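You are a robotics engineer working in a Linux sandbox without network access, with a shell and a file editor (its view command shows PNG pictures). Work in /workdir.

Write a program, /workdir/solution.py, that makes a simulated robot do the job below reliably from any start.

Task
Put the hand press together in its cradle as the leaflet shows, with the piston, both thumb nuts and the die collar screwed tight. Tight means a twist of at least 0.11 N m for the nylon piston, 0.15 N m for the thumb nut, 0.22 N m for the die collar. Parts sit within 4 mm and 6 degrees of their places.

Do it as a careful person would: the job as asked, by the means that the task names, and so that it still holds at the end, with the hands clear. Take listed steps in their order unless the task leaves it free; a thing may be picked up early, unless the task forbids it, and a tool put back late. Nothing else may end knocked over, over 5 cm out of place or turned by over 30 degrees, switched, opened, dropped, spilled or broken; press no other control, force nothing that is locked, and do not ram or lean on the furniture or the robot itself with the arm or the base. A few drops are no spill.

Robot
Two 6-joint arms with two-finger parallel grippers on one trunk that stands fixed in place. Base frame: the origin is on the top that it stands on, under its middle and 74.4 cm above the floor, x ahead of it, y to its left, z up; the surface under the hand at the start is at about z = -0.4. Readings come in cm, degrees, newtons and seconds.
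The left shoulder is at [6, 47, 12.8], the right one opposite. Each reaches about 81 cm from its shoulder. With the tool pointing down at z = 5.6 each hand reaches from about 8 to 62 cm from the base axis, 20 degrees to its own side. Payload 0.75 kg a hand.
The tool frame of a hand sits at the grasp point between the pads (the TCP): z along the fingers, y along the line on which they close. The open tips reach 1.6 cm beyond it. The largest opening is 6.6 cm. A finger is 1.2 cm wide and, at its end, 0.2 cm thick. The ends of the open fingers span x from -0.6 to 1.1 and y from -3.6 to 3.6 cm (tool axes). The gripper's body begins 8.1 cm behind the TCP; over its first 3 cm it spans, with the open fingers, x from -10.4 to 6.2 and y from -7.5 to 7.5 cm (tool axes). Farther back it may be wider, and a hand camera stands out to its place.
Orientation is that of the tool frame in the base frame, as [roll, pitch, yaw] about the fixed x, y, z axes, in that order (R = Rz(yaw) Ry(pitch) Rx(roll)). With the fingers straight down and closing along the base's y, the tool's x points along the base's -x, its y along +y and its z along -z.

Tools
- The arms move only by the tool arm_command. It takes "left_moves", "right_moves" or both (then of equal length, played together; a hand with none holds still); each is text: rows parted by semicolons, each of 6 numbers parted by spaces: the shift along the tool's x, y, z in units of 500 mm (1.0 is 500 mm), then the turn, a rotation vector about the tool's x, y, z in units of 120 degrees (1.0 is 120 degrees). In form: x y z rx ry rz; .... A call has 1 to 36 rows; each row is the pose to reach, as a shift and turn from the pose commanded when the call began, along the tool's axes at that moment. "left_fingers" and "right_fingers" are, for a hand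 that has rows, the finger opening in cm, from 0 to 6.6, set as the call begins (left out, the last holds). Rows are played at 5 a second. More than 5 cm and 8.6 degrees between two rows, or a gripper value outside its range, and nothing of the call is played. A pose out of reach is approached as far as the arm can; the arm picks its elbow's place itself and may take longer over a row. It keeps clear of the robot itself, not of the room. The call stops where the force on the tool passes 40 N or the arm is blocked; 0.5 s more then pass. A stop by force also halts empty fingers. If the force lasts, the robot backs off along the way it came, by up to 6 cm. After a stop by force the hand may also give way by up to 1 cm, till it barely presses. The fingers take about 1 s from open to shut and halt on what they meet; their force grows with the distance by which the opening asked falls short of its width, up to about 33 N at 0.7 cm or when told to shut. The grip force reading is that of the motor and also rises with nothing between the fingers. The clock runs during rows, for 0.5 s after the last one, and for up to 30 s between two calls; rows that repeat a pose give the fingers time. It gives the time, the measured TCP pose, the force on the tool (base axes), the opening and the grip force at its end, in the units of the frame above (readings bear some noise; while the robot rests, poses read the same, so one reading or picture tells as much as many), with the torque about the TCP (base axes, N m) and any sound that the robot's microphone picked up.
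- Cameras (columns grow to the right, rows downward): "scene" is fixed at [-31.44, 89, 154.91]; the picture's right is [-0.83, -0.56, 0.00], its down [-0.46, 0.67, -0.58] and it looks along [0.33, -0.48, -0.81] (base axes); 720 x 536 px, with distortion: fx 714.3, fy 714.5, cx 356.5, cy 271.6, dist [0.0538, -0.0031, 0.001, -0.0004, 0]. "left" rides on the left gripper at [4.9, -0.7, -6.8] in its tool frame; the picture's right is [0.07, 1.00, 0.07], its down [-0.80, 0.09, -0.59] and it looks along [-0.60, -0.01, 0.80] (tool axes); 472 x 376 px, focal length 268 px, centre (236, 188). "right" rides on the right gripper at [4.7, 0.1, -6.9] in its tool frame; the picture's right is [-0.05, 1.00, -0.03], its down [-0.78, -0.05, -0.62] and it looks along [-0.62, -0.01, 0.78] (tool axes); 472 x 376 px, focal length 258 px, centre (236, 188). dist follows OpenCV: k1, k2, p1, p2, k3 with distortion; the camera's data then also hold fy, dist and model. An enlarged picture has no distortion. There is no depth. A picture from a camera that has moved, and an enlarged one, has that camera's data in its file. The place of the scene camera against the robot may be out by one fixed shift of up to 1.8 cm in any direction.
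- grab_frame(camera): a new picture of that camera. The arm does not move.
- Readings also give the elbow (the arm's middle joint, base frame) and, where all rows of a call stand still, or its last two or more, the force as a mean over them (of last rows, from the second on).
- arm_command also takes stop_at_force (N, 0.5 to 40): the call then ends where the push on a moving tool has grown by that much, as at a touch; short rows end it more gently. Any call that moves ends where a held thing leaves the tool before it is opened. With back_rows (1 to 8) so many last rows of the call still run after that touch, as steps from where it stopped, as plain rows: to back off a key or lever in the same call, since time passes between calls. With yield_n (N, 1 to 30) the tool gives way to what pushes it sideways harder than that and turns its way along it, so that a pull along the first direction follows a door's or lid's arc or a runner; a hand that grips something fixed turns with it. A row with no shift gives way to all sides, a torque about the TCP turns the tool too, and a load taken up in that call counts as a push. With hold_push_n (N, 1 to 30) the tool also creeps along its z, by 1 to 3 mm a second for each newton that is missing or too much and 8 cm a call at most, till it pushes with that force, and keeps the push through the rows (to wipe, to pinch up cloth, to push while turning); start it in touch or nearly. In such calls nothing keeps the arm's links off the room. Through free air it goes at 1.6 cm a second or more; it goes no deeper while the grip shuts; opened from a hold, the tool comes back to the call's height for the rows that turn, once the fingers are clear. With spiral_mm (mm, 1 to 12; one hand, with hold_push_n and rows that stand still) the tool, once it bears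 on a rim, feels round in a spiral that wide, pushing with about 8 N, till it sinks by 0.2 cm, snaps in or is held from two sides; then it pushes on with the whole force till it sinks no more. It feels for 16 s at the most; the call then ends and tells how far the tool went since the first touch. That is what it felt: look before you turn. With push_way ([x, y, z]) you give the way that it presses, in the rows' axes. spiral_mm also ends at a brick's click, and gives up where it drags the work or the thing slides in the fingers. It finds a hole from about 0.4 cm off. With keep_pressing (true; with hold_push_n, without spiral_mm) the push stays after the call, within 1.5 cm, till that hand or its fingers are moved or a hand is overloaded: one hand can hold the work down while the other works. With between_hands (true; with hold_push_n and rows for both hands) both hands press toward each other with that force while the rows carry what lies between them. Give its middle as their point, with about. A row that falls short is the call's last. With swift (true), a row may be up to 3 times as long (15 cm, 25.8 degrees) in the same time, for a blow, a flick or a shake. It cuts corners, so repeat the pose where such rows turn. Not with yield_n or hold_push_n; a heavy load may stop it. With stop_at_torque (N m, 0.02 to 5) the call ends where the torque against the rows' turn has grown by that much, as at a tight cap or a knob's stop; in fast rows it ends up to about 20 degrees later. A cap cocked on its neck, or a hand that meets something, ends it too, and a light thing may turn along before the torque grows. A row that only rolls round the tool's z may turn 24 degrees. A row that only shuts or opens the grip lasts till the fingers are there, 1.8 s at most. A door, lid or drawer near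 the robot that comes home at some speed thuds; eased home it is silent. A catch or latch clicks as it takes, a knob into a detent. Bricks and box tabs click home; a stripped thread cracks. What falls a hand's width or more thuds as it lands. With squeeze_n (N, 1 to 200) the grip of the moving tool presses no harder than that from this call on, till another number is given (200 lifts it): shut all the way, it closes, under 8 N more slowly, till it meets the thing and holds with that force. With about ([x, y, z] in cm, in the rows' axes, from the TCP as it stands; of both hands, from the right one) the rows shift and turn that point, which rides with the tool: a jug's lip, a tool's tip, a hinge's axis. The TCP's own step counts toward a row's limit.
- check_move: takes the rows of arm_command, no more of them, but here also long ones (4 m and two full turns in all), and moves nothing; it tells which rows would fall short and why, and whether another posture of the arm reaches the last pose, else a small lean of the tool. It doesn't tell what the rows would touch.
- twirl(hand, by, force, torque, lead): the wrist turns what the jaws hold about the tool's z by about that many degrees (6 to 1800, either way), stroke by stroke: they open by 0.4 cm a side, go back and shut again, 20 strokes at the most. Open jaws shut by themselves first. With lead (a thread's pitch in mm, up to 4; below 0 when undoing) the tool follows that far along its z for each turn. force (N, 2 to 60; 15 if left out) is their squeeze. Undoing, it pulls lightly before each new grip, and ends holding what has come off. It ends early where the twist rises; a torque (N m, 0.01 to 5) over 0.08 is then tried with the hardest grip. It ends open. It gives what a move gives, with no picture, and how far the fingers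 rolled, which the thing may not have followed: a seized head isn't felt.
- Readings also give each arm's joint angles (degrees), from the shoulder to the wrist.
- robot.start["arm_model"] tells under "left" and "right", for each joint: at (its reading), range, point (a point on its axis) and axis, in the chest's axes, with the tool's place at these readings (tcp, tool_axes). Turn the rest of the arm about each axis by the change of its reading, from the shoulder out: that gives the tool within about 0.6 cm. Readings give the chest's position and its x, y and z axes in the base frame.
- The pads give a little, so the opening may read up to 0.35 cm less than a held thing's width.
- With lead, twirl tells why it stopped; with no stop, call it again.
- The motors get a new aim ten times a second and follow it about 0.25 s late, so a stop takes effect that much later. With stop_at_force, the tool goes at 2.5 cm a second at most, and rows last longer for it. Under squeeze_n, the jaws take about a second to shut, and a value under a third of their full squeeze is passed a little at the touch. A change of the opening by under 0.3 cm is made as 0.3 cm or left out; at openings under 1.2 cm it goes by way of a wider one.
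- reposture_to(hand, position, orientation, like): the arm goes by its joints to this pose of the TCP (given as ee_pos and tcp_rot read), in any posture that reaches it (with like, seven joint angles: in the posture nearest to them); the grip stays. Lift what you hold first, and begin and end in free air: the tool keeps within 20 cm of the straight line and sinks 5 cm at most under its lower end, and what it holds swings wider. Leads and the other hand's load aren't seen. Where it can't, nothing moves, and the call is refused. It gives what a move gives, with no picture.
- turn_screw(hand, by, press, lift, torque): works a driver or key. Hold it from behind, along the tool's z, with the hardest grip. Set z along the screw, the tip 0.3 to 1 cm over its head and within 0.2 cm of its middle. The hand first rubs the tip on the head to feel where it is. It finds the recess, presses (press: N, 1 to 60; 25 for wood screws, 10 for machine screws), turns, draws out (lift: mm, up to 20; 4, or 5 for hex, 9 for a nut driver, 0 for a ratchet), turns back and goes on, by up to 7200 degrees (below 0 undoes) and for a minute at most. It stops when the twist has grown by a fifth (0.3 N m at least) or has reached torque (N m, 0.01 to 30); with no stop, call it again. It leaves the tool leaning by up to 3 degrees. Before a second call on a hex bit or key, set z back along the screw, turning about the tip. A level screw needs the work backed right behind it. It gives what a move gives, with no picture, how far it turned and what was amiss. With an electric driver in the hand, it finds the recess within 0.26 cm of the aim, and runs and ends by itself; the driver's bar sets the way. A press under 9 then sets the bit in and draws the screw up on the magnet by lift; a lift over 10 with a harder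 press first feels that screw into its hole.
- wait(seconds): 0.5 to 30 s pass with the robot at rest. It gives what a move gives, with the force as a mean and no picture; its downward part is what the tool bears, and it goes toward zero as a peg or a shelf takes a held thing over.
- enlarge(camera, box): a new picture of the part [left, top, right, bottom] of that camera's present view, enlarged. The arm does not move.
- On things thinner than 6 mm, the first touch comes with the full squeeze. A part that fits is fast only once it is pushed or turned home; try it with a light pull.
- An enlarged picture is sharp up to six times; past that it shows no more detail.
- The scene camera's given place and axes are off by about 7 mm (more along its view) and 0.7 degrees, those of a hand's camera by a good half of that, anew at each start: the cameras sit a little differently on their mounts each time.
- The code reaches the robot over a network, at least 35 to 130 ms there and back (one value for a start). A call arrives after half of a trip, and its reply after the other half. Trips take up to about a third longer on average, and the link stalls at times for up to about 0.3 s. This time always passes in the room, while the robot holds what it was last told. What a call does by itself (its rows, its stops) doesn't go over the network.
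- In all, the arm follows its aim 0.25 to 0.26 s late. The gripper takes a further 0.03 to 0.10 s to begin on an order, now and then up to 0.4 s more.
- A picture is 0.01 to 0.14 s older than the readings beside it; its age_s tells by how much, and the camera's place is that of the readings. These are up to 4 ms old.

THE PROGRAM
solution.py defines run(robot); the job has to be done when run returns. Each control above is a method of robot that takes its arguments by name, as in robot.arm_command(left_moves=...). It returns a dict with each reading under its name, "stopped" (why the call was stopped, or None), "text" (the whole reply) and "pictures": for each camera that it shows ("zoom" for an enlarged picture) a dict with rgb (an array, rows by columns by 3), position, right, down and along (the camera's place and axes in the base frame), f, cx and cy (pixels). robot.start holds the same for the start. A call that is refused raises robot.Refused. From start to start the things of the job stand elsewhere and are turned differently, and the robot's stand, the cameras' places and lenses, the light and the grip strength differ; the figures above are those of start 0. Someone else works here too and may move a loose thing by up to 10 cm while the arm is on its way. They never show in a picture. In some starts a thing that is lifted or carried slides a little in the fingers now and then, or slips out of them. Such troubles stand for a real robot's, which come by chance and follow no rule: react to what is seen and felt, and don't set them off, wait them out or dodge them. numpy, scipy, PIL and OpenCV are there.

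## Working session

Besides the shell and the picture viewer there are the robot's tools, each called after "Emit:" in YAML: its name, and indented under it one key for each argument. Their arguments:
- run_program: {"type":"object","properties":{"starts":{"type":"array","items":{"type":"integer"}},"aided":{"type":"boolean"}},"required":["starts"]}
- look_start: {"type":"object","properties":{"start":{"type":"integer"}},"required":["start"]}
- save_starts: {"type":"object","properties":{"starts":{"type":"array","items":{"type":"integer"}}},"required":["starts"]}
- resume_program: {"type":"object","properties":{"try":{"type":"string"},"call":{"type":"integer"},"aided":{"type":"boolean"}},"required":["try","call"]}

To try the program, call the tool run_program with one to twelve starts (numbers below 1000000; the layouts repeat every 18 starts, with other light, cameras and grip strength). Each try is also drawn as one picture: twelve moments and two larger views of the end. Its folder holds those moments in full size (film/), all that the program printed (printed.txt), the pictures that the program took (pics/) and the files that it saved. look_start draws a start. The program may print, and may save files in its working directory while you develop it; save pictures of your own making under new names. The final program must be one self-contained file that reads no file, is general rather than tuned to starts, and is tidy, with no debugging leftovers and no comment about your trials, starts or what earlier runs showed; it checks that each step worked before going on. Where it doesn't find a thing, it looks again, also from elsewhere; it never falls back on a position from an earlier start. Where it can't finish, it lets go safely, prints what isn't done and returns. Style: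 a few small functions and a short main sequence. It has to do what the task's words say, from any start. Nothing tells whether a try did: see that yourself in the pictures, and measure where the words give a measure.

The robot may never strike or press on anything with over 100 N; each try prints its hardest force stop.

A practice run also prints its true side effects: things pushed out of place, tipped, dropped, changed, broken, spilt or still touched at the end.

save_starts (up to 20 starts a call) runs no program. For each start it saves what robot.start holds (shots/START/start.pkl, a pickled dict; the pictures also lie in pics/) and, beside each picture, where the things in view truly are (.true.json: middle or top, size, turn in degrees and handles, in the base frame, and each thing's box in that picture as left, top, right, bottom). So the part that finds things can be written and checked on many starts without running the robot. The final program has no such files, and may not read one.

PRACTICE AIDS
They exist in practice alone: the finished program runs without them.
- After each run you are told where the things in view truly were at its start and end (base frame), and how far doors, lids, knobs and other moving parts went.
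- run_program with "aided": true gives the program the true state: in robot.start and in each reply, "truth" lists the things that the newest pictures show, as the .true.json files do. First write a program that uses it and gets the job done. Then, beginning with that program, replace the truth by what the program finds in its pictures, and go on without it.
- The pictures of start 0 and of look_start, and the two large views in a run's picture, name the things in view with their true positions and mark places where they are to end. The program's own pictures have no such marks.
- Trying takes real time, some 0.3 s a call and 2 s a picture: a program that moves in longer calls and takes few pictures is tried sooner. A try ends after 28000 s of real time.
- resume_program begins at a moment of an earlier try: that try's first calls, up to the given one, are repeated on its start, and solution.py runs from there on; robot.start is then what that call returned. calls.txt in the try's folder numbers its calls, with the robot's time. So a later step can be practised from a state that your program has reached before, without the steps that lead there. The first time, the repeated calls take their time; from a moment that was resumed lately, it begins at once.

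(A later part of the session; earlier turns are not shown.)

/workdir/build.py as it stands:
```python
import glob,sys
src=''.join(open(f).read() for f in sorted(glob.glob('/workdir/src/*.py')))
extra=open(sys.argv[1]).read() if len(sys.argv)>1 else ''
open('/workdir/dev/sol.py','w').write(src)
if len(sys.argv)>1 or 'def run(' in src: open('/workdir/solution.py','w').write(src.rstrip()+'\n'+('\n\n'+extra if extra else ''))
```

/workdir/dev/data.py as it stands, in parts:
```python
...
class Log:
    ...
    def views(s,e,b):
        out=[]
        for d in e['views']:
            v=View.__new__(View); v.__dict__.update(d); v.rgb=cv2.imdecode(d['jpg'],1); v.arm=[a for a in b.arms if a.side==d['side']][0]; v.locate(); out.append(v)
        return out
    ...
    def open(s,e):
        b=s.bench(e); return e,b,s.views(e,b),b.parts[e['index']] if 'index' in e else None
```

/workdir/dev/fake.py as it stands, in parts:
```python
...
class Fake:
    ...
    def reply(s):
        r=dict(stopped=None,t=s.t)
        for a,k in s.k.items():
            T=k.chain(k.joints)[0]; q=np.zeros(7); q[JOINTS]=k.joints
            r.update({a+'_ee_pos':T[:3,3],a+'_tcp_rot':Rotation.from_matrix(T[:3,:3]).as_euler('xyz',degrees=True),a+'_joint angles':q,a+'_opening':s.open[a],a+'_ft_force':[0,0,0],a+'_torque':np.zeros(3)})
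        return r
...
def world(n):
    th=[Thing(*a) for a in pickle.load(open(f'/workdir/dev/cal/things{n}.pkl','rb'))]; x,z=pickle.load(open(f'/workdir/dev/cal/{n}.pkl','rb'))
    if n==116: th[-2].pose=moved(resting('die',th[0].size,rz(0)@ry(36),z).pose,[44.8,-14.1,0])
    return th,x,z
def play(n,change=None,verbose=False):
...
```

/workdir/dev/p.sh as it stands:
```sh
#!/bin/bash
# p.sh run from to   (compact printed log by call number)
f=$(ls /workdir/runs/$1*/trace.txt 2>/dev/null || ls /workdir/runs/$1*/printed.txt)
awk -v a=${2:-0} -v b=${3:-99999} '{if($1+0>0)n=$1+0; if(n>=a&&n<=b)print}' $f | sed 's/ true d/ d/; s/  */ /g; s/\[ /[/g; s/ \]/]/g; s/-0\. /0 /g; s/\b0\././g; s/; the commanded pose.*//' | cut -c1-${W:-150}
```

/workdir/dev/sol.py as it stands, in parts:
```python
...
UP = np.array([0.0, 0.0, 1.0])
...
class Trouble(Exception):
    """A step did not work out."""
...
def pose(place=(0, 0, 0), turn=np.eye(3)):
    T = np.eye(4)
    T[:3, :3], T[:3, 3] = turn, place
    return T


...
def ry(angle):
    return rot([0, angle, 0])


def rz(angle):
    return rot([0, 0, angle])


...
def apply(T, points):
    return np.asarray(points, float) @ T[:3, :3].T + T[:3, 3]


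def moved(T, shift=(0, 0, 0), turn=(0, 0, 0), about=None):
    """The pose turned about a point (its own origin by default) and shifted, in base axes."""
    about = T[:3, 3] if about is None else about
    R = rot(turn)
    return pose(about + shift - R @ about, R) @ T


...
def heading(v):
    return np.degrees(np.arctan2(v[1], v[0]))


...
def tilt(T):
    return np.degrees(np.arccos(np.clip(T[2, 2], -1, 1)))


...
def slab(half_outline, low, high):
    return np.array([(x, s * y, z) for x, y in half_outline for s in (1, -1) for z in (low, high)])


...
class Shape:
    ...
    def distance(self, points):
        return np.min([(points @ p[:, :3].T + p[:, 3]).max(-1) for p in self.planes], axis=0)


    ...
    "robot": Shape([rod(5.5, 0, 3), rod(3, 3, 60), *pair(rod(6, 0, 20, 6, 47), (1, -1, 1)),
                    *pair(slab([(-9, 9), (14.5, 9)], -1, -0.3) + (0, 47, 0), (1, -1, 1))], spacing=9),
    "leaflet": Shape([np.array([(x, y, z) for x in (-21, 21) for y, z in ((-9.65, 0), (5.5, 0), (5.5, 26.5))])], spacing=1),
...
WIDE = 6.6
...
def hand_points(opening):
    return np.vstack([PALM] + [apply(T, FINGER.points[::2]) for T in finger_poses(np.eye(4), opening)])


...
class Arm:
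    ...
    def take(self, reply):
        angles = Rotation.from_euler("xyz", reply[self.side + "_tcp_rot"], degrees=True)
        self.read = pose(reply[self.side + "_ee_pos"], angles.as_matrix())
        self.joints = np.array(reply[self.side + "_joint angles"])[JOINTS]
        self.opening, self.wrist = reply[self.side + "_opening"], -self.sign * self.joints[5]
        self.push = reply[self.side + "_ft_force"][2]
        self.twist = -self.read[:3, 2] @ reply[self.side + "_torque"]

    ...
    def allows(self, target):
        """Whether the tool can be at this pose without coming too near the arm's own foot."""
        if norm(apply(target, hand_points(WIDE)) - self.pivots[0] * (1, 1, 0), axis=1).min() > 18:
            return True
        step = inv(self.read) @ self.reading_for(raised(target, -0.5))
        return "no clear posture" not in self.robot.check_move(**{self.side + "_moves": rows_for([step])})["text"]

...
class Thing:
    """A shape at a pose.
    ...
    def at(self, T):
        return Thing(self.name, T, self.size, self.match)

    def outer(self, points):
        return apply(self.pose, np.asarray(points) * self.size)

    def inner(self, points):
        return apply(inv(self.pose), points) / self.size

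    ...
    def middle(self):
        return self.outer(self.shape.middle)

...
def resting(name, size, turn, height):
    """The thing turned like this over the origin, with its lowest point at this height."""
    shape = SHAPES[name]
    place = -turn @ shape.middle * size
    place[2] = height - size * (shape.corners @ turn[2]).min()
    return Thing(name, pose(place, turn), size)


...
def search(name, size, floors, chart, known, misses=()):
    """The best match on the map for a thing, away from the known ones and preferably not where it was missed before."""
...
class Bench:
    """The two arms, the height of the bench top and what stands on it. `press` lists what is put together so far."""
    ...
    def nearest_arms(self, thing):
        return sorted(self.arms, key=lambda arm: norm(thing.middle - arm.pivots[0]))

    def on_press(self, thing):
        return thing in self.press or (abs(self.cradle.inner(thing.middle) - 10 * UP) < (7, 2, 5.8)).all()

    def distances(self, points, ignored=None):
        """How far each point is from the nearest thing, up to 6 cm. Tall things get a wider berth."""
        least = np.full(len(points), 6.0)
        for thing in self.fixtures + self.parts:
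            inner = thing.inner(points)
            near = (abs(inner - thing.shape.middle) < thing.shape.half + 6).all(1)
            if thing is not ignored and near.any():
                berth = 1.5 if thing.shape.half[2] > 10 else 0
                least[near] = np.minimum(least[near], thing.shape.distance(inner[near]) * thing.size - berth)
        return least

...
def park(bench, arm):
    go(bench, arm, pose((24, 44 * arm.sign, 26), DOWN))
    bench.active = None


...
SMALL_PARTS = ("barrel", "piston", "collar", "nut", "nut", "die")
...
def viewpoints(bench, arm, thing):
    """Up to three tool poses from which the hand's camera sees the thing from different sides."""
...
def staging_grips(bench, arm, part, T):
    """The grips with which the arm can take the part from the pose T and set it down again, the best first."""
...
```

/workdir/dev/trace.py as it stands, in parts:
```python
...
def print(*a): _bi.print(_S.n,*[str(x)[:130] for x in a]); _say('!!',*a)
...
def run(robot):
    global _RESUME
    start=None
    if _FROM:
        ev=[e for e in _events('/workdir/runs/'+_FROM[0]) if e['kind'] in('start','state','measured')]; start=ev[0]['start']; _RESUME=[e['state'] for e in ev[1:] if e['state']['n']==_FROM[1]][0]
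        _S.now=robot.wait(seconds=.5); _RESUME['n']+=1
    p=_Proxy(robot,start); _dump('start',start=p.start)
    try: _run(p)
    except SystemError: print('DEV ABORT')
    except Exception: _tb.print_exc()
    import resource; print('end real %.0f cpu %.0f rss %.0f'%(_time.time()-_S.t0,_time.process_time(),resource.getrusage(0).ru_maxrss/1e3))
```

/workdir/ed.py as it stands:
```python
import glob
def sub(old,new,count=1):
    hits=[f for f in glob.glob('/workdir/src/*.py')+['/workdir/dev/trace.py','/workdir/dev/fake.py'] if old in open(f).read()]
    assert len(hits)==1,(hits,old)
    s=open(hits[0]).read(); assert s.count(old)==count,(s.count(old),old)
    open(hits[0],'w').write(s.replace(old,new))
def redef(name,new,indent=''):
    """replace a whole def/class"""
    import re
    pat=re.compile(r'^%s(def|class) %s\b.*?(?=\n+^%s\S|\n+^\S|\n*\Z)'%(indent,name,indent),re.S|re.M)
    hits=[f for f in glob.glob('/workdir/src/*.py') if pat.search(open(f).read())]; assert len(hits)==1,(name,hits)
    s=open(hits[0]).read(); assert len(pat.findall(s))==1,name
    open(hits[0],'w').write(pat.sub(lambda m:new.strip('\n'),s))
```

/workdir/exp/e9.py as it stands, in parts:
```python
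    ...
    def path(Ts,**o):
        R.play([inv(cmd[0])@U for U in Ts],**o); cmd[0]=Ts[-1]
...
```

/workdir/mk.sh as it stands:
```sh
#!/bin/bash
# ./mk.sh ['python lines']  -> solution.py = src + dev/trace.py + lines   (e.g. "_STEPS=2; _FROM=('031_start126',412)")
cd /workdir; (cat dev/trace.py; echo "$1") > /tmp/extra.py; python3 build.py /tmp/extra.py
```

View /workdir/runs/040_start196/film/11_1684s.png

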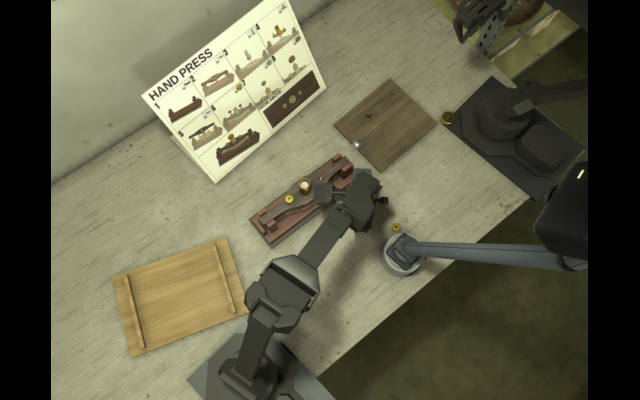

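```bash
cd /workdir && cat > dev/fuzz.py <<'E'
"""planner test with things moved by up to 10 cm"""
import sys; sys.path.insert(0,'/workdir/dev')
import fake,sol; from sol import *
old_find=sol.find; old_attempt=sol.attempt
def fuzz(n,seed,names):
    rng=np.random.default_rng(seed*100+n); count={}; notes=[]
    def displace(b,t):
        for _ in range(200):
            d=rng.uniform(6,10)*rz(rng.uniform(0,360))[:,0]; u=t.at(moved(t.pose,d)); P=u.outer(u.shape.points)
            board=[f for f in b.fixtures if f.name=='board'][0]; inside=(abs(board.inner(P)[:,:2])<(11.3,9.9)).all(1)
            if t.name in SMALL_PARTS:
                if inside.any() and not inside.all(): continue
                R=u.pose[:3,:3] if tilt(u.pose)>60 else rz(heading(u.pose[:3,0]))
                if t.name=='piston' and tilt(u.pose)>60: R=rz(heading(u.pose[:3,2]))@ry(96)
                u=u.at(moved(resting(t.name,t.size,R,b.table+.8*inside.all()).pose,u.middle*(1,1,0))); P=u.outer(u.shape.points)
                Q=P.copy(); Q[:,2]=np.maximum(Q[:,2],u.bottom+.7)
                if b.distances(Q,t).min()<.5 or P[:,0].min()<-3 or (P[:,0]<14.5).any() and (abs(P[:,1])>38).any(): continue
            else:
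                others=[f for f in b.fixtures+b.parts if f is not t and (f.name!='rack' or t.name=='cradle')]
                if min(f.shape.distance(f.inner(P)).min() for f in others)<.5 or min(t.shape.distance(u.inner(f.outer(f.shape.points))).min() for f in others)<.5: continue
            t.pose=u.pose; notes.append('%s->(%.0f,%.0f)'%(t.name,*t.middle[:2])); sol.print(notes[-1]) if 0 else 0; return True
    def find(b,arm,t):
        old_find(b,arm,t)
        loose=not b.on_press(t) or t is b.cradle and not any(map(b.on_press,b.parts[1:]))
        if loose and t.name in names and count.get(t,0)<2 and rng.random()<.5 and displace(b,t):
            count[t]=count.get(t,0)+2; raise Trouble('@'+notes[-1])
    sol.find=find; fake.play(108+n)
if __name__=='__main__':
    names=SMALL_PARTS if sys.argv[1]=='small' else ('cradle','pale bar','dark bar')
    for n in map(int,sys.argv[3:]): fuzz(n,int(sys.argv[2]),names)
E
cat > dev/fuzzall.sh <<'E'
cd /workdir; python3 build.py; cd dev; export OMP_NUM_THREADS=1; (python3 fuzz.py $1 $2 0 1 2 3 4 5 6 7 8 2>&1| uniq > /tmp/a.txt &  python3 fuzz.py $1 $2 9 10 11 12 13 14 15 16 17 2>&1| uniq > /tmp/b.txt; wait); cat /tmp/a.txt /tmp/b.txt | python3 -c "
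import sys,re
s=re.sub(r'\n +!! [a-z ]+: @',' @',sys.stdin.read())
for blk in re.split(r'\n(?=L\d)',s):
    if '!!' in blk or 'OK' not in blk or '[room' in blk or 'SHORT' in blk: print(blk[:25],'...',blk[25:][-${3:-420}:])
    else: print(blk[:25],'ok',*re.findall(r'\(\d views[^)]*\)',blk))
"
E
time bash dev/fuzzall.sh small 1
```

```text
L0 t3030 c1730+6 cpu44 L: ok
L1 t3592 c2076+4 cpu63 L: ok
L2 t2934 c1708+9 cpu40 L: ok
L3 t2949 c1729+6 cpu42 L: ok
L4 t2908 c1649+4 cpu38 L: ok
L5 t3791 c2107+2 cpu67 L: ... pale R:pist/65 s5.5 [room 0.6 [ 45.4 -32.9   7.8]->[14.7 -3.3  7.4]] >(15,-3) L:pist  @barrel->(31,-39) R:barr >(15,-0) L:barr L:dark R:nut >(15,-0) L:nut  @nut->(23,-19) R:nut >(15,-0) L:nut  @die->(29,-19) R:die >(15,-0) L:die R:coll >(15,-0) L:coll OK
L6 t3024 c1753+11 cpu42 L ... :pale >(15,-9) R:pale s5.5 R:pist/55 s5.1 >(24,-42)  @piston->(21,-50) R:pist  @barrel->(38,-46) R:barr L:dark >(15,-9) R:dark s5.5  @nut->(44,-63) R:nut  @nut->(56,-42) R:nut s5.7 [room 0.6 [ 56.1 -42.1  10.5]->[ 56.1 -42.4   5.5]]  @die->(28,-46) R:die R:coll OK
L7 t3225 c1790+4 cpu53 L: ok
L8 t3448 c1903+2 cpu59 L: ok
L9 t3258 c1881+0 cpu56 L: ok
L10 t3321 c1890+2 cpu55 L ok
L11 t3455 c1936+2 cpu53 L ok
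L12 t3110 c1766+5 cpu50 L ok
L13 t3290 c1814+5 cpu55 L ok
L14 t2994 c1754+4 cpu45 L ok
L15 t3170 c1855+8 cpu44 L ok
L16 t3297 c1885+5 cpu59 L ... :pale  @piston->(10,-30) R:pist/65 s3.3 >(12,-3) L:pist R:barr >(15,-0)  @barrel->(12,8) L:barr L:dark R:nut >(15,-0)  @nut->(8,-5) (1 views of nut) L:nut s9.4 [room 0.5 [15.5 -9.1  5. ]->[ 8.7 -5.4  6.1]]  @nut->(21,-54) R:nut >(15,-0) L:nut  @die->(37,-9) R:die >(15,-0) L:die  @collar->(22,-44) R:coll s3.5 >(15,-0) L:coll s3.5 OK
L17 t3281 c1806+0 cpu55 L ok
real	7m51.512s
user	15m7.542s
sys	0m0.891s
```

```bash
cd /workdir && cat > dev/t_zone.py <<'E'
import sys; sys.path.insert(0,'/workdir/dev')
import fake,sol; from sol import *
def setup(n):
    th,x,z=fake.world(108+n); rb=fake.Fake(); b=Bench(rb)
    for a in b.arms: a.errors=x[a.side]; a.take(rb.reply()); park(b,a)
    b.table=z; b.parts=[t for t in th if t.name not in('board','leaflet')]; b.press=b.parts[:1]
    b.fixtures=[Thing("robot",pose(UP*z),1)]+[t for t in th if t.name in('leaflet',)]
    return b
if __name__=='__main__':
    b=setup(int(sys.argv[1])); name=sys.argv[2]; xs,ys=eval(sys.argv[3]); p=[t for t in b.parts if t.name==name][0]; b.parts=[b.parts[0],p]
    print('   '+''.join('%6d'%y for y in ys))
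    for x in xs:
        row='%3d'%x
        for y in ys:
            p.pose=moved(resting(name,p.size,rz(40),b.table).pose,(x,y,0))
            if b.distances(p.outer(p.shape.points)+UP*.4,p).min()<-1.2: row+='     .'; continue
            arm=b.nearest_arms(p)[0]; v=len(list(viewpoints(b,arm,p))); g=next(staging_grips(b,arm,p,p.pose),None)
            row+='  %d/%2s'%(v,'X' if g is None else '%.0f'%(180-tilt(g)))
        print(row,flush=True)
E
cd dev; (python3 t_zone.py 16 nut "(range(22,1,-2),range(0,-16,-2))" > /tmp/a.txt & python3 t_zone.py 16 nut "(range(24,3,-2),range(-26,-54,-3))" > /tmp/b.txt; wait); cat /tmp/a.txt /tmp/b.txt
```

```text
        0    -2    -4    -6    -8   -10   -12   -14
 22  3/20  3/20  3/20  3/20  3/ 0  3/ 0  3/ 0  3/ 0
 20  3/ 0  3/ 0  3/ 0  3/ 0  3/ 0  3/ 0  3/ 0  3/ 0
 18  3/ 0  3/ 0  3/ 0  3/ 0  3/ 0  3/ 0  3/ 0  3/ 0
 16  3/ 0  3/ 0  3/ 0  3/ 0  3/ 0  3/ 0  3/ 0  3/ 0
 14  3/ 0  3/ 0  3/ 0  3/ 0  3/ 0  3/ 0  3/ 0  3/ 0
 12  3/ 0  3/ 0  3/ 0  3/ 0  3/ 0  3/ 0  3/ 0  3/ 0
 10  2/20  2/20  3/ 0  3/ 0  3/ 0  3/ 0  3/ 0  3/ 0
  8  1/45  1/20  2/20  2/20  3/ 0  3/ 0  3/ 0  3/ 0
  6     .     .  1/ X  2/20  3/20  3/ 0  3/ 0  3/ 0
  4     .     .     .  2/ X  3/20  3/ 0  3/ 0  3/ 0
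  2     .     .     .     .  3/35  3/20  3/ 0  3/ 0
      -26   -29   -32   -35   -38   -41   -44   -47   -50   -53
 24  3/ 0  3/ 0  3/ 0  3/ 0  3/ 0  3/ 0  3/ 0  3/ 0  3/ 0  3/ 0
 22  3/ 0  3/ 0  3/ 0  3/ 0  3/ 0  3/ 0  3/ 0  3/ 0  3/ 0  3/ 0
 20  3/ 0  3/ 0  3/ 0  3/ 0  3/ 0  2/ 0  2/20  2/20  2/20  2/ 0
 18  3/ 0  3/ 0  3/ 0  3/ 0  2/ 0  2/20  2/ X  2/ X  2/ X  2/20
 16  3/ 0  3/ 0  3/ 0  2/ 0  2/ X  1/ X  1/ X  0/ X  1/ X  1/ X
 14  3/ 0  3/ 0  3/ 0  2/20  2/ X  0/ X  0/ X  0/ X  0/ X  0/ X
 12  3/ 0  3/ 0  3/ 0  2/20  1/ X  0/ X     .     .     .  0/ X
 10  3/ 0  3/ 0  2/ 0  2/ X  0/ X     .     .     .     .     .
  8  3/ 0  3/ 0  2/ 0  2/ X  0/ X     .     .     .     .     .
  6  3/ 0  3/ 0  2/20  2/ X  0/ X     .     .     .     .     .
  4  3/ 0  3/ 0  2/ 0  2/ X  0/ X     .     .     .     .     .
```

```bash
cd /workdir && python3 - <<'E'
from ed import *
sub('''"""How far each point is from the nearest thing, up to 6 cm. Tall things get a wider berth."""''','''"""How far each point is from the nearest thing, up to 6 cm. Tall things get a wider berth above their foot."""''')
sub("berth = 1.5 if thing.shape.half[2] > 10 else 0","berth = np.clip(inner[near, 2] / 4, 0.3, 1.5) if thing.shape.half[2] > 10 else 0")
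sub("slab([(-9, 9), (14.5, 9)], -1, -0.3)","slab([(-9, 9), (14.5, 9)], 0, 1)")
sub('''"""Whether the tool can be at this pose without coming too near the arm's own foot."""
        if norm(apply(target, hand_points(WIDE)) - self.pivots[0] * (1, 1, 0), axis=1).min() > 18:
''','''"""Whether the tool can be at this pose without coming too near the arm's own foot or the trunk."""
        points = apply(target, hand_points(WIDE))
        if norm(points - self.pivots[0] * (1, 1, 0), axis=1).min() > 18 and norm(points[:, :2], axis=1).min() > 8:
''')
E
python3 build.py; cd dev; python3 t_zone.py 16 nut "(range(10,1,-2),range(0,-12,-2))"; cd ..; W=170 dev/p.sh 040_start196 1290; ./mk.sh "_STEPS=1; _TRIES=8; _FROM=('040_start196',1304)"
```

```text
        0    -2    -4    -6    -8   -10
 10  2/20  2/ 0  3/ 0  3/ 0  3/ 0  3/ 0
  8  1/45  1/35  2/20  2/20  3/ 0  3/ 0
  6  0/ X  1/ X  1/35  2/20  3/20  3/ 0
  4     .     .     .  2/35  3/20  3/ 0
  2     .     .     .  1/ X  3/35  3/20
1293 1634 hand nut m0.78 open -.09 shift [-.02 -.04 .03] turn [.1 .7 .] d[.3 .3 -.2] tilt 3 yaw 81.0
1298 1641 sink 1.45 False [.03 .16 -.98] push 15
1304 1649 set down nut [15.19 .24 .32]
1304 1649 attempt
1325 1669 see l cradle 3 m0.70 at [28.5 6.81 4.16] moved [-.01 .03 .04] tilt .3 d[.2 .2 .1] tilt 0 yaw -97.0
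1325 1669 see l barrel 3 m0.74 at [28.52 6.65 9.4] moved [.01 -.12 -.02] tilt .1 d[.2 .2 .1] tilt 0 yaw -98.0
1335 1684 see l nut 3 m0.03 at [15.55 .41 .09] moved [.35 .17 -.23] tilt 4.6 d[-13.6 -10.8 -8.4] tilt 0 yaw 1.0
1335 1684 !! end real 2277 cpu 81 rss 438
```

Emit:
resume_program:
  try: "040_start196"
  call: 1304
  aided: true

```text
start 196: the program ran to its end; ended at 2246 s after 541 calls; force stops 0; side effects: none; picture: runs/041_start196/film.png
truly, at the start (base frame, cm): pale press bar middle [28.3, 48.1, 2.8], turned -122.0 degrees; brass barrel middle [36.2, -19.5, 3.4], turned -157.0 degrees; dark press bar middle [37.5, 43.8, 2.2], turned -124.0 degrees; steel die middle [29.4, -14.3, 1.1], turned -55.0 degrees; nylon piston middle [19.9, -30.1, 1.7], turned 72.0 degrees; thumb nut middle [19.6, -16.8, 1.1], turned 64.0 degrees; die collar middle [16.7, -38.3, 0.4], turned 9.0 degrees; press cradle middle [28.3, 6.6, 4.1], turned -97.0 degrees; hand press leaflet middle [58.2, -0.5, 12.9], turned -91.0 degrees; brass parts board middle [28.4, -24.6, 0.7], turned -93.0 degrees; ribbed bar board middle [32.9, 46.0, 0.6], turned -115.0 degrees
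truly, at the end (base frame, cm): pale press bar middle [28.4, 6.5, 4.9], turned 83.0 degrees; brass barrel middle [28.3, 6.4, 9.3], turned -98.0 degrees; dark press bar middle [28.3, 6.4, 7.2], turned 83.0 degrees; steel die middle [29.5, -14.6, 1.1], turned -55.0 degrees; thumb nut middle [27.6, 1.6, 8.5], turned -35.0 degrees; die collar middle [16.7, -38.3, 0.4], turned 9.0 degrees; press cradle middle [28.3, 6.6, 4.1], turned -97.0 degrees; brass parts board middle [28.3, -24.9, 0.7], turned -94.0 degrees; hand press leaflet middle [58.2, -0.5, 12.9], turned -91.0 degrees
1380 nut: the nut was not where it was expected
1845 DEV ABORT
1845 end real 2552 cpu 16 rss 228
```

```bash
cd /workdir && W=150 dev/p.sh 041_start196 | grep -v stroke | head -60; W=170 dev/p.sh 040_start188 1680;  ./mk.sh "_STEPS=1; _TRIES=8; _FROM=('040_start188',1691)"
```

```text
1305 0 ===== nut real 1837
1305 0 attempt
1329 1670 see l cradle 3 m0.71 at [28.51 6.8 4.13] moved [. .03 .01] tilt .2 d[.2 .2 .] tilt 0 yaw -97.0
1329 1670 see l barrel 3 m0.75 at [28.52 6.65 9.39] moved [-.01 -.11 .01] tilt .3 d[.2 .2 .1] tilt 0 yaw -98.0
1339 1685 see l nut 3 m0.04 at [15.52 .44 .06] moved [.33 .2 -.25] tilt 4.3 d[-13.6 -10.8 -8.4] tilt 0 yaw 1.0
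1380 1734 scan 7
1380 1734 seek nut [6.17 -4.32 .35] tilt 1 m0.74 [6.17 -4.32 .35] d[-22.9 -15.5 -8.1] tilt 0 yaw 1.0
1380 1734 !! nut: the nut was not where it was expected
1380 1734 attempt
1386 1752 see r nut 1 m0.72 at [6.04 -4.31 .16] moved [-.13 .01 -.19] tilt 2.4 d[. .2 -.2] tilt 0 yaw 84.0
1431 1752 pick right nut lean 45 strain 5.4
1439 1778 home 2 [.04 .13 -.05] [-.1 -.2 -.1] elbow 111
1440 1778 see r nut 1 m0.74 at [6.12 -4.29 .3] moved [.07 .02 .13] tilt 2.0 d[.1 .2 -.1] tilt 0 yaw 84.0
1447 1787 sink 2.75 True [-.07 -.11 -2.73] push 6
1453 1795 hand nut m0.80 open -.22 shift [-.1 -.01 -.13] turn [-.1 -1. .2] d[.1 .1 -.1] tilt 0 yaw 86.0
1509 1810 hand nut m0.86 open -.22 shift [.14 -.01 .02] turn [0 -.1 .1] d[.2 .2 -.] tilt 1 yaw 42.0
1514 1817 sink 1.61 False [-.02 .12 -.98] push 11
1520 1826 set down nut [15.06 3.06 .32]
1520 1826 attempt
1544 1849 see l cradle 3 m0.71 at [28.51 6.81 4.15] moved [. . .01] tilt .2 d[.2 .2 .] tilt 0 yaw -97.0
1544 1849 see l barrel 3 m0.76 at [28.54 6.65 9.4] moved [.01 .01 -.01] tilt .2 d[.2 .3 .1] tilt 0 yaw -98.0
1554 1864 see l nut 3 m0.69 at [15. 3.01 .51] moved [-.06 -.05 .19] tilt .5 d[.2 .1 .1] tilt 0 yaw 41.0
1555 1864 pick left nut lean 0 strain .3
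1561 1881 home 2 [-.06 -.01 .01] [-.3 0 -.] elbow 90
1562 1881 see l nut 1 m0.68 at [15.03 2.97 .4] moved [.03 -.05 -.11] tilt 1.3 d[.2 .1 .] tilt 0 yaw 41.0
1570 1891 sink 2.81 True [. -.08 -2.84] push 2
1574 1895 hand nut m0.70 open -.15 shift [-.05 .02 .1] turn [. 3.6 .] d[.2 .1 .] tilt 2 yaw 40.0
1577 1899 hand nut m0.79 open -.22 shift [-.04 .01 .04] turn [. .3 -.] d[.3 .1 -.] tilt 5 yaw 40.0
1581 1899 see l cradle 1 m0.81 at [28.5 6.91 4.21] moved [-.01 .1 .06] tilt .5 d[.2 .3 .1] tilt 0 yaw -97.0
1585 1912 home 2 [.02 -.01 -.14] [-.2 . -.2] elbow 72
1586 1912 hand nut m0.78 open -.22 shift [-.01 .01 .01] turn [. . -.] d[.3 .1 -.] tilt 4 yaw 40.0
1590 1917 sink 1.00 True [-.04 -.07 -.96] push 5
1591 1917 hand nut m0.83 open -.22 shift [. -.02 .01] turn [. 2.7 .] d[.2 .1 -.1] tilt 1 yaw 40.0
1591 1917 lower nut True height .45
1616 1934 see l cradle 3 m0.70 at [28.53 6.82 4.16] moved [.02 .01 .01] tilt .4 d[.2 .2 .1] tilt 0 yaw -97.0
1616 1934 see l nut 3 m0.67 at [27.84 1.88 9.11] moved [-.03 -.05 -.05] tilt .7 d[.2 .2 .1] tilt 0 yaw 40.0
1616 1934 begun nut [-.06 .03 .54] tilt .7 yaw 57.0
1623 1948 home 1 [.08 .07 .11] [.2 -.1 .1] elbow 63
1635 1962 sink 3.91 True [-.03 -.02 -3.95] push 3
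1823 2234 tighten .27 [.02 .01 .02 0 .2 .14 .12 .1 0 .03 -.06 .08 .2 .28 .28]
1845 2246 see l cradle 3 m0.70 at [28.52 6.83 4.14] moved [-.01 .01 -.02] tilt .4 d[.2 .2 .] tilt 0 yaw -97.0
1845 2246 see l nut 3 m0.66 at [27.81 1.82 8.63] moved [-.05 .1 -.03] tilt .2 d[.2 .2 .1] tilt 0 yaw -35.0
1845 2246 finish nut True [.09 .06 .08] tilt .2 yaw -.4
1845 2246 !! DEV ABORT
1845 2246 !! end real 2552 cpu 16 rss 228
1691 2177 see l cradle 3 m0.75 at [24.9 7.96 4.59] moved [-.03 .01 -.03] tilt .6 d[-.1 -.2 -.] tilt 0 yaw -87.0
1691 2177 see l nut 3 m0.63 at [24.6 12.7 9.16] moved [-.02 .05 .02] tilt .5 d[-.1 -.2 .1] tilt 0 yaw -133.0
1691 2177 finish nut True [.05 .02 .06] tilt .5 yaw -.0
1691 2177 ===== die real 2797
1691 2177 attempt
1700 2209 see r die 2 m0.13 at [8.84 -36.22 .61] moved [.29 -.19 -.5] tilt 43.6 d[-35.8 -22. -.5] tilt 29 yaw 145.0
1700 2209 !! end real 2823 cpu 92 rss 438
```

Emit:
resume_program:
  try: "040_start188"
  call: 1691
  aided: true

```text
start 188: the program ran to its end; ended at 2255 s after 78 calls; force stops 0; side effects: none; picture: runs/042_start188/film.png
truly, at the start (base frame, cm): pale press bar middle [26.6, 45.6, 3.2], turned 80.0 degrees; brass barrel middle [39.6, -19.6, 3.9], turned 116.0 degrees; dark press bar middle [39.1, 42.0, 2.6], turned 102.0 degrees; steel die middle [44.8, -14.1, 1.2], turned 140.0 degrees; nylon piston middle [25.6, -37.2, 1.3], turned -79.0 degrees; thumb nut middle [29.2, -15.6, 1.5], turned 170.0 degrees; thumb nut middle [32.1, -25.6, 1.5], turned -47.0 degrees; die collar middle [31.0, -36.0, 0.8], turned 103.0 degrees; brass parts board middle [34.4, -21.7, 1.1], turned -87.0 degrees; press cradle middle [25.0, 8.2, 4.6], turned -87.0 degrees; hand press leaflet middle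 [57.6, 3.4, 13.3], turned -90.0 degrees; ribbed bar board middle [32.1, 43.9, 1.0], turned -91.0 degrees
truly, at the end (base frame, cm): pale press bar middle [25.0, 8.0, 5.4], turned -87.0 degrees; brass barrel middle [25.0, 7.9, 9.9], turned 94.0 degrees; dark press bar middle [25.0, 7.9, 7.8], turned 93.0 degrees; steel die middle [44.6, -14.2, 1.1], turned 145.0 degrees; thumb nut middle [24.7, 12.9, 9.1], turned -134.0 degrees; die collar middle [31.0, -36.0, 0.8], turned 103.0 degrees; press cradle middle [25.0, 8.2, 4.6], turned -87.0 degrees; hand press leaflet middle [57.6, 3.4, 13.3], turned -90.0 degrees; ribbed bar board middle [32.1, 43.9, 1.0], turned -91.0 degrees; brass parts board middle [34.1, -22.1, 1.1], turned -88.0 degrees
1769 DEV ABORT
1769 end real 2538 cpu 3 rss 164
```

```bash
cd /workdir && python3 - <<'E'
from ed import *
sub("if e['state']['n']==_FROM[1]][0]","if e['state']['n']==_FROM[1]][-1]")
E
./mk.sh "_STEPS=1; _TRIES=8; _FROM=('040_start188',1691)"
```

```text
(no output)
```

Emit:
resume_program:
  try: "040_start188"
  call: 1691
  aided: true

```text
start 188: the program ran to its end; ended at 2785 s after 432 calls; force stops 0; side effects: none; picture: runs/043_start188/film.png
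truly, at the start (base frame, cm): pale press bar middle [26.6, 45.6, 3.2], turned 80.0 degrees; brass barrel middle [39.6, -19.6, 3.9], turned 116.0 degrees; dark press bar middle [39.1, 42.0, 2.6], turned 102.0 degrees; steel die middle [44.8, -14.1, 1.2], turned 140.0 degrees; nylon piston middle [25.6, -37.2, 1.3], turned -79.0 degrees; thumb nut middle [29.2, -15.6, 1.5], turned 170.0 degrees; thumb nut middle [32.1, -25.6, 1.5], turned -47.0 degrees; die collar middle [31.0, -36.0, 0.8], turned 103.0 degrees; brass parts board middle [34.4, -21.7, 1.1], turned -87.0 degrees; press cradle middle [25.0, 8.2, 4.6], turned -87.0 degrees; hand press leaflet middle [57.6, 3.4, 13.3], turned -90.0 degrees; ribbed bar board middle [32.1, 43.9, 1.0], turned -91.0 degrees
truly, at the end (base frame, cm): pale press bar middle [25.0, 8.0, 5.4], turned -87.0 degrees; brass barrel middle [25.0, 7.9, 9.9], turned 94.0 degrees; dark press bar middle [25.0, 7.9, 7.8], turned 93.0 degrees; steel die middle [25.0, 8.0, 13.2], turned 42.0 degrees; nylon piston middle [25.0, 8.0, 8.8], turned -2.0 degrees; thumb nut middle [25.4, 3.0, 9.1], turned -14.0 degrees; thumb nut middle [24.7, 12.9, 9.1], turned -133.0 degrees; die collar middle [31.0, -36.0, 0.8], turned 103.0 degrees; press cradle middle [25.0, 8.2, 4.6], turned -87.0 degrees; hand press leaflet middle [57.6, 3.4, 13.3], turned -90.0 degrees; brass parts board middle [33.8, -22.2, 1.1], turned -88.0 degrees; ribbed bar board middle [32.1, 43.9, 1.0], turned -91.0 degrees
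1736 die: the die was not where it was expected
1902 die: the die was not where it was expected
2028 die: the die was not where it was expected
2123 DEV ABORT
2123 end real 639 cpu 67 rss 453
```

```bash
cd /workdir && W=140 dev/p.sh 043_start188 | grep -v stroke | head -60; W=170 dev/p.sh 040_start189 2255;  ./mk.sh "_STEPS=1; _TRIES=8; _FROM=('040_start189',2267)"
```

```text
1692 0 ===== die real 1
1692 0 attempt
1701 2210 see r die 2 m0.16 at [9.31 -35.89 .99] moved [.77 .15 -.11] tilt 43.5 
1736 2234 scan 7
1736 2234 seek die [-7.81 -34.99 .2] tilt 41 m0.33 [-7.81 -34.99 .2] 
1736 2234 !! die: the die was not where it was expected
1736 2234 attempt
1743 2268 see r die 3 m0.10 at [-7.65 -34.86 .21] moved [.16 .12 .01] tilt 48.3 
1902 2442 scan 30
1902 2442 seek die [44.54 -14.34 .73] tilt 7 m0.42 [44.54 -14.34 .73] 
1902 2442 !! die: the die was not where it was expected
1902 2442 attempt
1913 2491 see r die 3 m0.64 at [44.47 -14.27 1.11] moved [-.07 .07 .38] tilt 30.2 d[-.1 -.1 .] tilt 29 yaw 145.0
1914 2491 pick right die lean 35 strain 1.9
1921 2511 home 2 [.01 .04 .08] [.3 -.3 -.] elbow 79
1922 2511 see r die 1 m0.90 at [44.46 -14.26 1.01] moved [-.02 .02 -.09] tilt 28.7 d[-.1 -.1 -.1] tilt 29 yaw 145.0
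1930 2521 sink 2.88 True [-.04 .08 -2.93] push 3
1934 2526 hand die m0.81 open -.18 shift [-.02 -.05 .11] turn [-.2 .1 -.2] d[-.1 -.1 -.1] tilt 31 yaw 143.0
1940 2538 hand die m0.96 open -.18 shift [0 . .01] turn [-.1 -.1 -.1] d[-.1 . .2] tilt 1 yaw 75.0
1945 2544 sink 1.88 False [. .04 -.86] push 10
1951 2553 set down die [14.98 -2.77 .55]
1951 2553 attempt
1976 2578 see l cradle 3 m0.79 at [24.87 7.99 4.62] moved [-.03 .03 .04] tilt .5 d[-.1 -.2 .] tilt 0 yaw -87.0
1976 2578 see l barrel 3 m0.74 at [24.93 7.78 10.01] moved [-.02 -.01 -.01] tilt .5 d[-.1 -.1 .1] tilt 0 yaw 94.0
1987 2594 see l die 3 m0.03 at [15.15 -2.57 .54] moved [.17 .2 -.01] tilt 13.6 d[2.1 -4.6 -.3] tilt 0 yaw 74.0
2028 2645 scan 7
2028 2645 seek die [12.9 1.67 .6] tilt 9 m0.63 [12.9 1.67 .6] 
2028 2645 !! die: the die was not where it was expected
2028 2645 attempt
2047 2657 see l cradle 3 m0.80 at [24.88 8.01 4.67] moved [.02 .02 .05] tilt .4 d[-.1 -.2 .1] tilt 0 yaw -87.0
2047 2657 see l barrel 3 m0.74 at [24.95 7.8 10.03] moved [.01 . -.04] tilt .5 d[0 -.1 .1] tilt 0 yaw 94.0
2058 2683 see l die 3 m0.67 at [12.96 1.73 .99] moved [.06 .06 .39] tilt .4 d[-.1 -.3 .2] tilt 0 yaw 74.0
2059 2683 pick left die lean 0 strain .2
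2068 2712 home 2 [.03 -.13 .07] [-.2 -.1 -.1] elbow 87
2069 2712 see l die 1 m0.89 at [12.98 1.72 .95] moved [.03 -.01 -.04] tilt .5 d[-.1 -.3 .2] tilt 0 yaw 74.0
2077 2722 sink 2.87 True [-.04 -.04 -2.96] push 4
2081 2726 hand die m0.85 open -.16 shift [-.02 .03 .02] turn [.1 -.5 .] d[0 -.3 .2] tilt 2 yaw 74.0
2084 2732 hand die m0.88 open -.16 shift [.02 -.03 .03] turn [.1 .3 -.] d[0 -.1 .1] tilt 0 yaw 41.0
2088 2732 see l cradle 1 m0.87 at [24.88 8.09 4.67] moved [. .08 -.] tilt .4 d[-.1 -.1 .1] tilt 0 yaw -87.0
2096 2764 home 6 [.02 0 .04] [. .1 -.2] elbow 82
2097 2764 hand die m0.92 open -.16 shift [. .01 -.01] turn [.1 .3 .] d[. -.2 .1] tilt 0 yaw 41.0
2101 2769 sink .88 False [.04 -.06 -.75] push 12
2102 2769 hand die m0.90 open -.16 shift [.02 -.02 .01] turn [. . -.] d[-.1 -.2 .1] tilt 0 yaw 41.0
2102 2769 lower die True height .17
2123 2784 see l cradle 3 m0.78 at [24.88 8. 4.62] moved [. -.01 -.06] tilt .5 d[-.1 -.2 .] tilt 0 yaw -87.0
2123 2784 see l die 3 m0.70 at [24.96 7.83 13.35] moved [-.03 .04 -.17] tilt .7 d[0 -.2 .2] tilt 0 yaw 42.0
2123 2784 finish die True [.04 .04 .03] tilt .7 yaw -87.6
2123 2784 !! DEV ABORT
2123 2784 !! end real 639 cpu 67 rss 453
2256 2854 hand collar m0.65 open -.18 shift [.02 -.03 .06] turn [.2 .2 .2] d[-.3 -.1 .] tilt 1 yaw 8.0
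2260 2859 sink 1.48 False [.01 .22 -.69] push 11
2267 2868 set down collar [12.12 .1 -.17]
2267 2868 attempt
2292 2892 see l cradle 3 m0.74 at [23.01 3.81 3.8] moved [-.01 .03 .06] tilt .1 d[-.3 .2 .] tilt 0 yaw -93.0
2292 2892 see l die 3 m0.75 at [23.06 3.55 12.65] moved [.01 0 -.02] tilt .5 d[-.3 .1 .] tilt 0 yaw -143.0
2299 2909 see l collar 2 m0.37 at [12.01 .11 -.35] moved [-.1 . -.18] tilt 1.6 d[2.1 7.8 -.4] tilt 0 yaw 1.0
2299 2909 !! end real 3735 cpu 99 rss 438
```

```bash
cd /workdir && cat dev/see.py; python3 dev/see.py 040_start189 2299 collar
```

```text
from data import *
# see.py run n name [run n name ...]
ims=[]; a=sys.argv[1:]
for run,n,name in zip(a[::3],a[1::3],a[2::3]):
    e,b,views,th=Log(run).get(int(n),name); r=th.at(e['result'][0])
    ims+=[crop(v,[r],400,1.25) for v in views]
sheet(ims,'/tmp/a.png',3)
```

View /tmp/a.png

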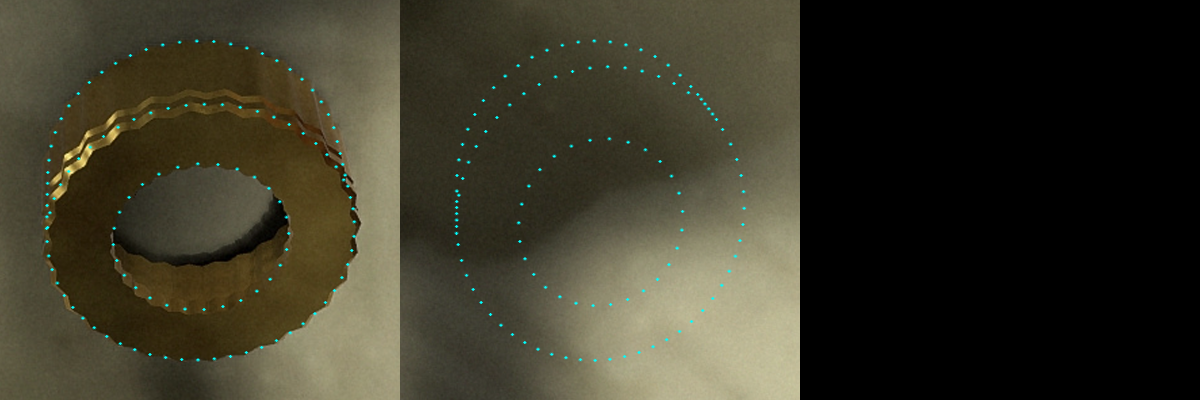

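```bash
cd /workdir && cat runs/03[89]*/printed.txt runs/040*/printed.txt | grep -E "^[0-9]+ [a-z ]+: " | sed 's/^[0-9]* //' | cut -c1-120 | sort | uniq -c | sort -rn; grep -h "TEXT" runs/03[89]*/trace.txt runs/040*/trace.txt | cut -c12-150 | sed 's/[0-9.]\+/N/g' | sort | uniq -c | sort -rn | head; python3 - <<'E'
import glob,re,numpy as np
for f in sorted(glob.glob('/workdir/runs/039*/trace.txt')+glob.glob('/workdir/runs/040*/trace.txt')):
    out=[]
    for l in open(f):
        m=re.search(r'hand ([a-z ]+) m([\d.]+) open (\S+) shift \[(.*?)\] turn \[(.*?)\]',l)
        if m:
            s=np.array(m[4].split(),float); t=np.array(m[5].split(),float)
            if np.linalg.norm(s)>.35 or np.linalg.norm(t)>6: out.append('%s:%s %.1f/%.0f'%(l.split()[0],m[1][:4],np.linalg.norm(s),np.linalg.norm(t)))
    print(f.split('/')[-2],' '.join(out)[:200])
E
```

```text
     10 dark bar: the dark bar was not where it was expected
     10 dark bar: the barrel was not where it was expected
      3 nut: the fingers did not get round the nut
      3 die: the fingers did not get round the die
      3 collar: the fingers did not get round the collar
      2 pale bar: the left arm was stopped: stopped in row 5 (left hand): the held thing left the tool; the commanded pose is no
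      2 barrel: the barrel was not where it was expected
      1 piston: the right arm has no clear way
      1 piston: the left arm has no clear way
      1 piston: the fingers did not get round the piston
      1 pale bar: the right arm was stopped: stopped in row 6 (right hand): the held thing left the tool; the commanded pose is 
      1 pale bar: the pale bar was not where it was expected
      1 pale bar: the pale bar does not go on
      1 nut: the nut was not where it was expected
      1 nut: the nut is not between the fingers
      1 dark bar: the dark bar does not go on
      1 dark bar: the cradle has moved
      1 collar: the die was not where it was expected
      1 collar: the collar was not where it was expected
      1 barrel: the right arm was stopped: stopped in row 7 (right hand): the held thing left the tool; the commanded pose is no
      1 barrel: the right arm was stopped: stopped in row 6 (right hand): the held thing left the tool; the commanded pose is no
      1       TEXT left hand out of reach, approached as far as the arm can: row N (row N: the arm is stretched; short by N cm and N degrees)
      1       TEXT heard: thud
039_start165 789:dark 0.5/4
039_start166 283:pale 0.4/3 887:dark 0.9/6 983:dark 0.5/3 990:dark 0.5/3
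039_start167 750:dark 0.8/5 759:dark 0.9/6
039_start168 793:dark 0.5/3 799:dark 0.7/5 865:dark 0.5/2 900:dark 0.5/3 906:dark 0.7/5
039_start169 672:dark 1.1/7 678:dark 0.9/6
039_start170 212:pale 1.1/6 219:pale 1.2/7 243:pale 0.8/1 287:pale 0.4/3 303:pale 1.0/7 320:pale 0.9/3 340:pale 0.4/3 347:pale 0.4/2 366:pale 0.4/3 483:pale 0.8/1 943:dark 0.5/4 950:dark 0.5/3
039_start171 766:dark 0.6/4 772:dark 0.5/3 839:dark 0.9/5 845:dark 0.6/4 873:dark 0.8/5 879:dark 1.0/7
039_start174 317:pist 0.5/3 773:dark 0.8/6 791:dark 0.4/3 806:dark 0.4/3
039_start175 806:dark 1.4/10 840:dark 0.4/3
039_start176 910:dark 0.7/5 919:dark 0.9/6
039_start177 354:pale 0.5/4 374:pale 0.6/3 396:pale 0.7/4 727:barr 0.6/4 832:dark 0.5/3 859:dark 0.5/3 865:dark 0.4/2 932:dark 0.9/6 938:dark 2.8/18 953:dark 0.6/4 973:dark 0.4/3 1143:dark 0.9/6 1150:dark 0.7/5
039_start179 763:dark 0.7/5 769:dark 0.8/5 836:dark 2.0/13 854:dark 0.8/5 977:dark 0.5/3 1000:dark 0.7/5 1005:dark 1.1/7
040_start180 698:dark 0.4/3 713:dark 0.6/4
040_start181 775:dark 0.6/4 781:dark 0.5/3 960:nut 0.5/0
040_start182 830:dark 0.4/3 836:dark 0.4/3 842:dark 0.7/5 1868:coll 0.1/11
040_start183 842:dark 0.5/4 853:dark 0.8/5
040_start184 844:dark 0.7/5 851:dark 0.7/5
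040_start188 755:dark 0.6/4 761:dark 0.5/3
040_start189 242:pale 0.8/6 253:pale 0.5/4 832:dark 0.4/3 838:dark 0.4/3
040_start190 812:dark 0.6/4 818:dark 0.5/4
040_start191 330:pist 0.2/7 730:dark 0.6/4 739:dark 0.4/3
040_start193 220:pale 0.6/4
040_start195 710:dark 0.5/3
040_start196 221:pale 0.7/5 750:dark 0.7/5 785:dark 0.8/5 791:dark 0.9/6
```

```bash
cd /workdir && grep -H "left the tool" runs/0*/printed.txt | cut -c1-120; for r in $(grep -l "left the tool" runs/039*/printed.txt | cut -d/ -f2); do for n in $(grep "left the tool" runs/$r/printed.txt | cut -d' ' -f1); do echo "--- $r $n"; W=130 dev/p.sh $r $((n-12)) $((n+70)); done; done
```

```text
runs/031_start126/printed.txt:piston: the right arm was stopped: stopped in row 23 (right hand): the held thing left the
runs/038_start145/printed.txt:piston: the right arm was stopped: stopped in row 18 (right hand): the held thing left the
runs/038_start146/printed.txt:pale bar: the right arm was stopped: stopped in row 5 (right hand): the held thing left th
runs/038_start160/printed.txt:collar: the left arm was stopped: stopped in row 8 (left hand): the held thing left the to
runs/039_start166/printed.txt:590 barrel: the right arm was stopped: stopped in row 7 (right hand): the held thing left 
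runs/039_start166/printed.txt:687 barrel: the right arm was stopped: stopped in row 6 (right hand): the held thing left 
runs/039_start175/printed.txt:212 pale bar: the left arm was stopped: stopped in row 5 (left hand): the held thing left 
runs/039_start176/printed.txt:279 pale bar: the right arm was stopped: stopped in row 6 (right hand): the held thing lef
runs/039_start177/printed.txt:219 pale bar: the left arm was stopped: stopped in row 5 (left hand): the held thing left 
--- 039_start166 590
 584 706 sink 2.78 True [.12 .07 -2.77] push 4
 588 711 hand barrel m0.84 open -.05 shift [-.02 -.03 .02] turn [-.1 -1.2 -.7] d[.2 .1 .1] tilt 1 yaw -24.0
 590 715 TEXT heard: thud
 590 715 !! barrel: the right arm was stopped: stopped in row 7 (right hand): the held thing left the tool
 590 715 attempt
 607 729 see r pale bar 3 m0.78 at [31.03 -20.61 5.24] moved [-.01 -.01 .02] tilt .5 d[.2 .1 -.1] tilt 0 yaw -76.0
 614 739 see r barrel 3 m0.16 at [41.55 -37.31 2.87] moved [-.11 -.09 -.04] tilt 4.2 d[-1.7 2. -.6] tilt 14 yaw 7.0
 649 778 scan 7
 649 778 seek barrel [43.57 -39.21 3.43] tilt 14 m0.74 [43.57 -39.21 3.43] d[.3 .1 -.1] tilt 14 yaw 7.0
 649 778 !! barrel: the barrel was not where it was expected
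 649 778 attempt
--- 039_start166 687
 676 824 home 2 [-.02 .09 .06] [.1 -.2 .3] elbow 100
 677 824 see r barrel 1 m0.82 at [43.53 -39.22 3.55] moved [.02 -.01 -.02] tilt 14.2 d[.2 .1 .] tilt 14 yaw 7.0
 685 834 sink 2.86 True [.01 -.08 -2.9] push 3
 687 838 !! barrel: the right arm was stopped: stopped in row 6 (right hand): the held thing left the tool
 687 838 attempt
 705 854 see r pale bar 3 m0.84 at [31.01 -20.6 5.24] moved [-.02 -.01 .02] tilt .9 d[.2 .1 -.1] tilt 0 yaw -76.0
 712 864 see r barrel 3 m0.19 at [43.31 -39.2 2.8] moved [.18 . -.01] tilt 16.7 d[-.3 1.5 -.9] tilt 7 yaw 7.0
 748 904 scan 7
 748 904 seek barrel [43.86 -40.58 3.64] tilt 7 m0.72 [43.86 -40.59 3.64] d[.3 .1 -.1] tilt 7 yaw 7.0
 748 904 !! barrel: the barrel was not where it was expected
 748 904 attempt
--- 039_start175 212
 205 237 sink 2.89 True [-.03 .02 -2.91] push 3
 211 240 hand pale bar m0.66 open .14 shift [.06 -.02 .07] turn [-.2 -.1 .2] d[-.5 .2 -.] tilt 1 yaw -111.0
 212 243 !! pale bar: the left arm was stopped: stopped in row 5 (left hand): the held thing left the tool
 212 243 attempt
 229 254 see l pale bar 3 m0.69 at [35.39 40.73 3.2] moved [-.21 -.44 1.94] tilt .4 d[-.5 .2 -.] tilt 0 yaw -110.0
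 232 254 pick left pale bar lean 0 strain .7
 236 261 home 0 [.03 .03 .02] [.1 -.2 .2] elbow 121
 240 261 see l pale bar 1 m0.73 at [35.42 40.7 3.2] moved [.03 -.04 .] tilt .2 d[-.5 .2 -.] tilt 0 yaw -110.0
 248 271 sink 2.82 True [.02 -.02 -2.98] push 4
 255 275 hand pale bar m0.70 open .16 shift [-.01 .09 .04] turn [0 .2 -.1] d[-.5 .2 .1] tilt 1 yaw -110.0
 260 280 hand pale bar m0.62 open .16 shift [-.06 -.01 .02] turn [.5 . -.2] d[-.5 .2 .] tilt 15 yaw -114.0
 268 291 sink 2.52 True [-.01 -.01 -2.57] push 2
 269 293 set down pale bar [27.32 17.65 1.26]
 269 293 attempt
--- 039_start176 279
 270 324 sink 2.82 True [-.01 -.04 -2.85] push 2
 277 329 hand pale bar m0.75 open .17 shift [-.05 .05 .23] turn [.6 1.2 .] d[. -.4 .1] tilt 1 yaw 96.0
 279 334 !! pale bar: the right arm was stopped: stopped in row 6 (right hand): the held thing left the tool
 279 334 attempt
 296 345 see r pale bar 3 m0.09 at [18.97 -16.12 1.35] moved [-.19 .03 .5] tilt 1.1 d[7.9 -1. .7] tilt 0 yaw 123.0
 333 388 scan 7
 333 388 seek pale bar [11.01 -15.49 .76] tilt 0 m0.73 [11.01 -15.49 .76] d[-.1 -.4 .2] tilt 0 yaw 123.0
 333 388 !! pale bar: the pale bar was not where it was expected
 333 388 attempt
--- 039_start177 219
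 212 266 sink 2.68 True [-.01 -.03 -2.7] push 4
 218 270 hand pale bar m0.74 open .19 shift [.01 -.02 -.07] turn [-.1 -.3 -.1] d[.2 -.1 .] tilt 1 yaw 97.0
 219 273 !! pale bar: the left arm was stopped: stopped in row 5 (left hand): the held thing left the tool
 219 273 attempt
 236 286 see l pale bar 3 m0.72 at [26.88 33.15 2.18] moved [.06 1.15 1.72] tilt .6 d[.3 -.1 -.1] tilt 0 yaw 97.0
 239 286 pick left pale bar lean 0 strain 1.0
 244 301 home 0 [-.01 .03 .04] [. .2 -.1] elbow 144
 248 301 see l pale bar 1 m0.82 at [26.85 33.15 2.26] moved [-.03 0 .08] tilt .3 d[.2 -.1 -.] tilt 0 yaw 97.0
 255 310 sink 2.84 True [.01 -.01 -2.82] push 3
 261 314 hand pale bar m0.72 open .19 shift [-.02 -.03 -.05] turn [-.1 -.1 -.1] d[.3 -.1 -.] tilt 1 yaw 97.0
 270 324 hand pale bar m0.70 open .19 shift [.01 .04 .04] turn [.2 .2 -.1] d[.1 . -.] tilt 1 yaw 102.0
 275 332 sink 1.67 False [.02 -.03 -1.19] push 32
 278 337 set down pale bar [11.86 18.06 .46]
 278 337 attempt
 281 348 TEXT left hand out of reach, approached as far as the arm can: row 20 (row 20: the arm is stretched; short by .5 cm and 1
```

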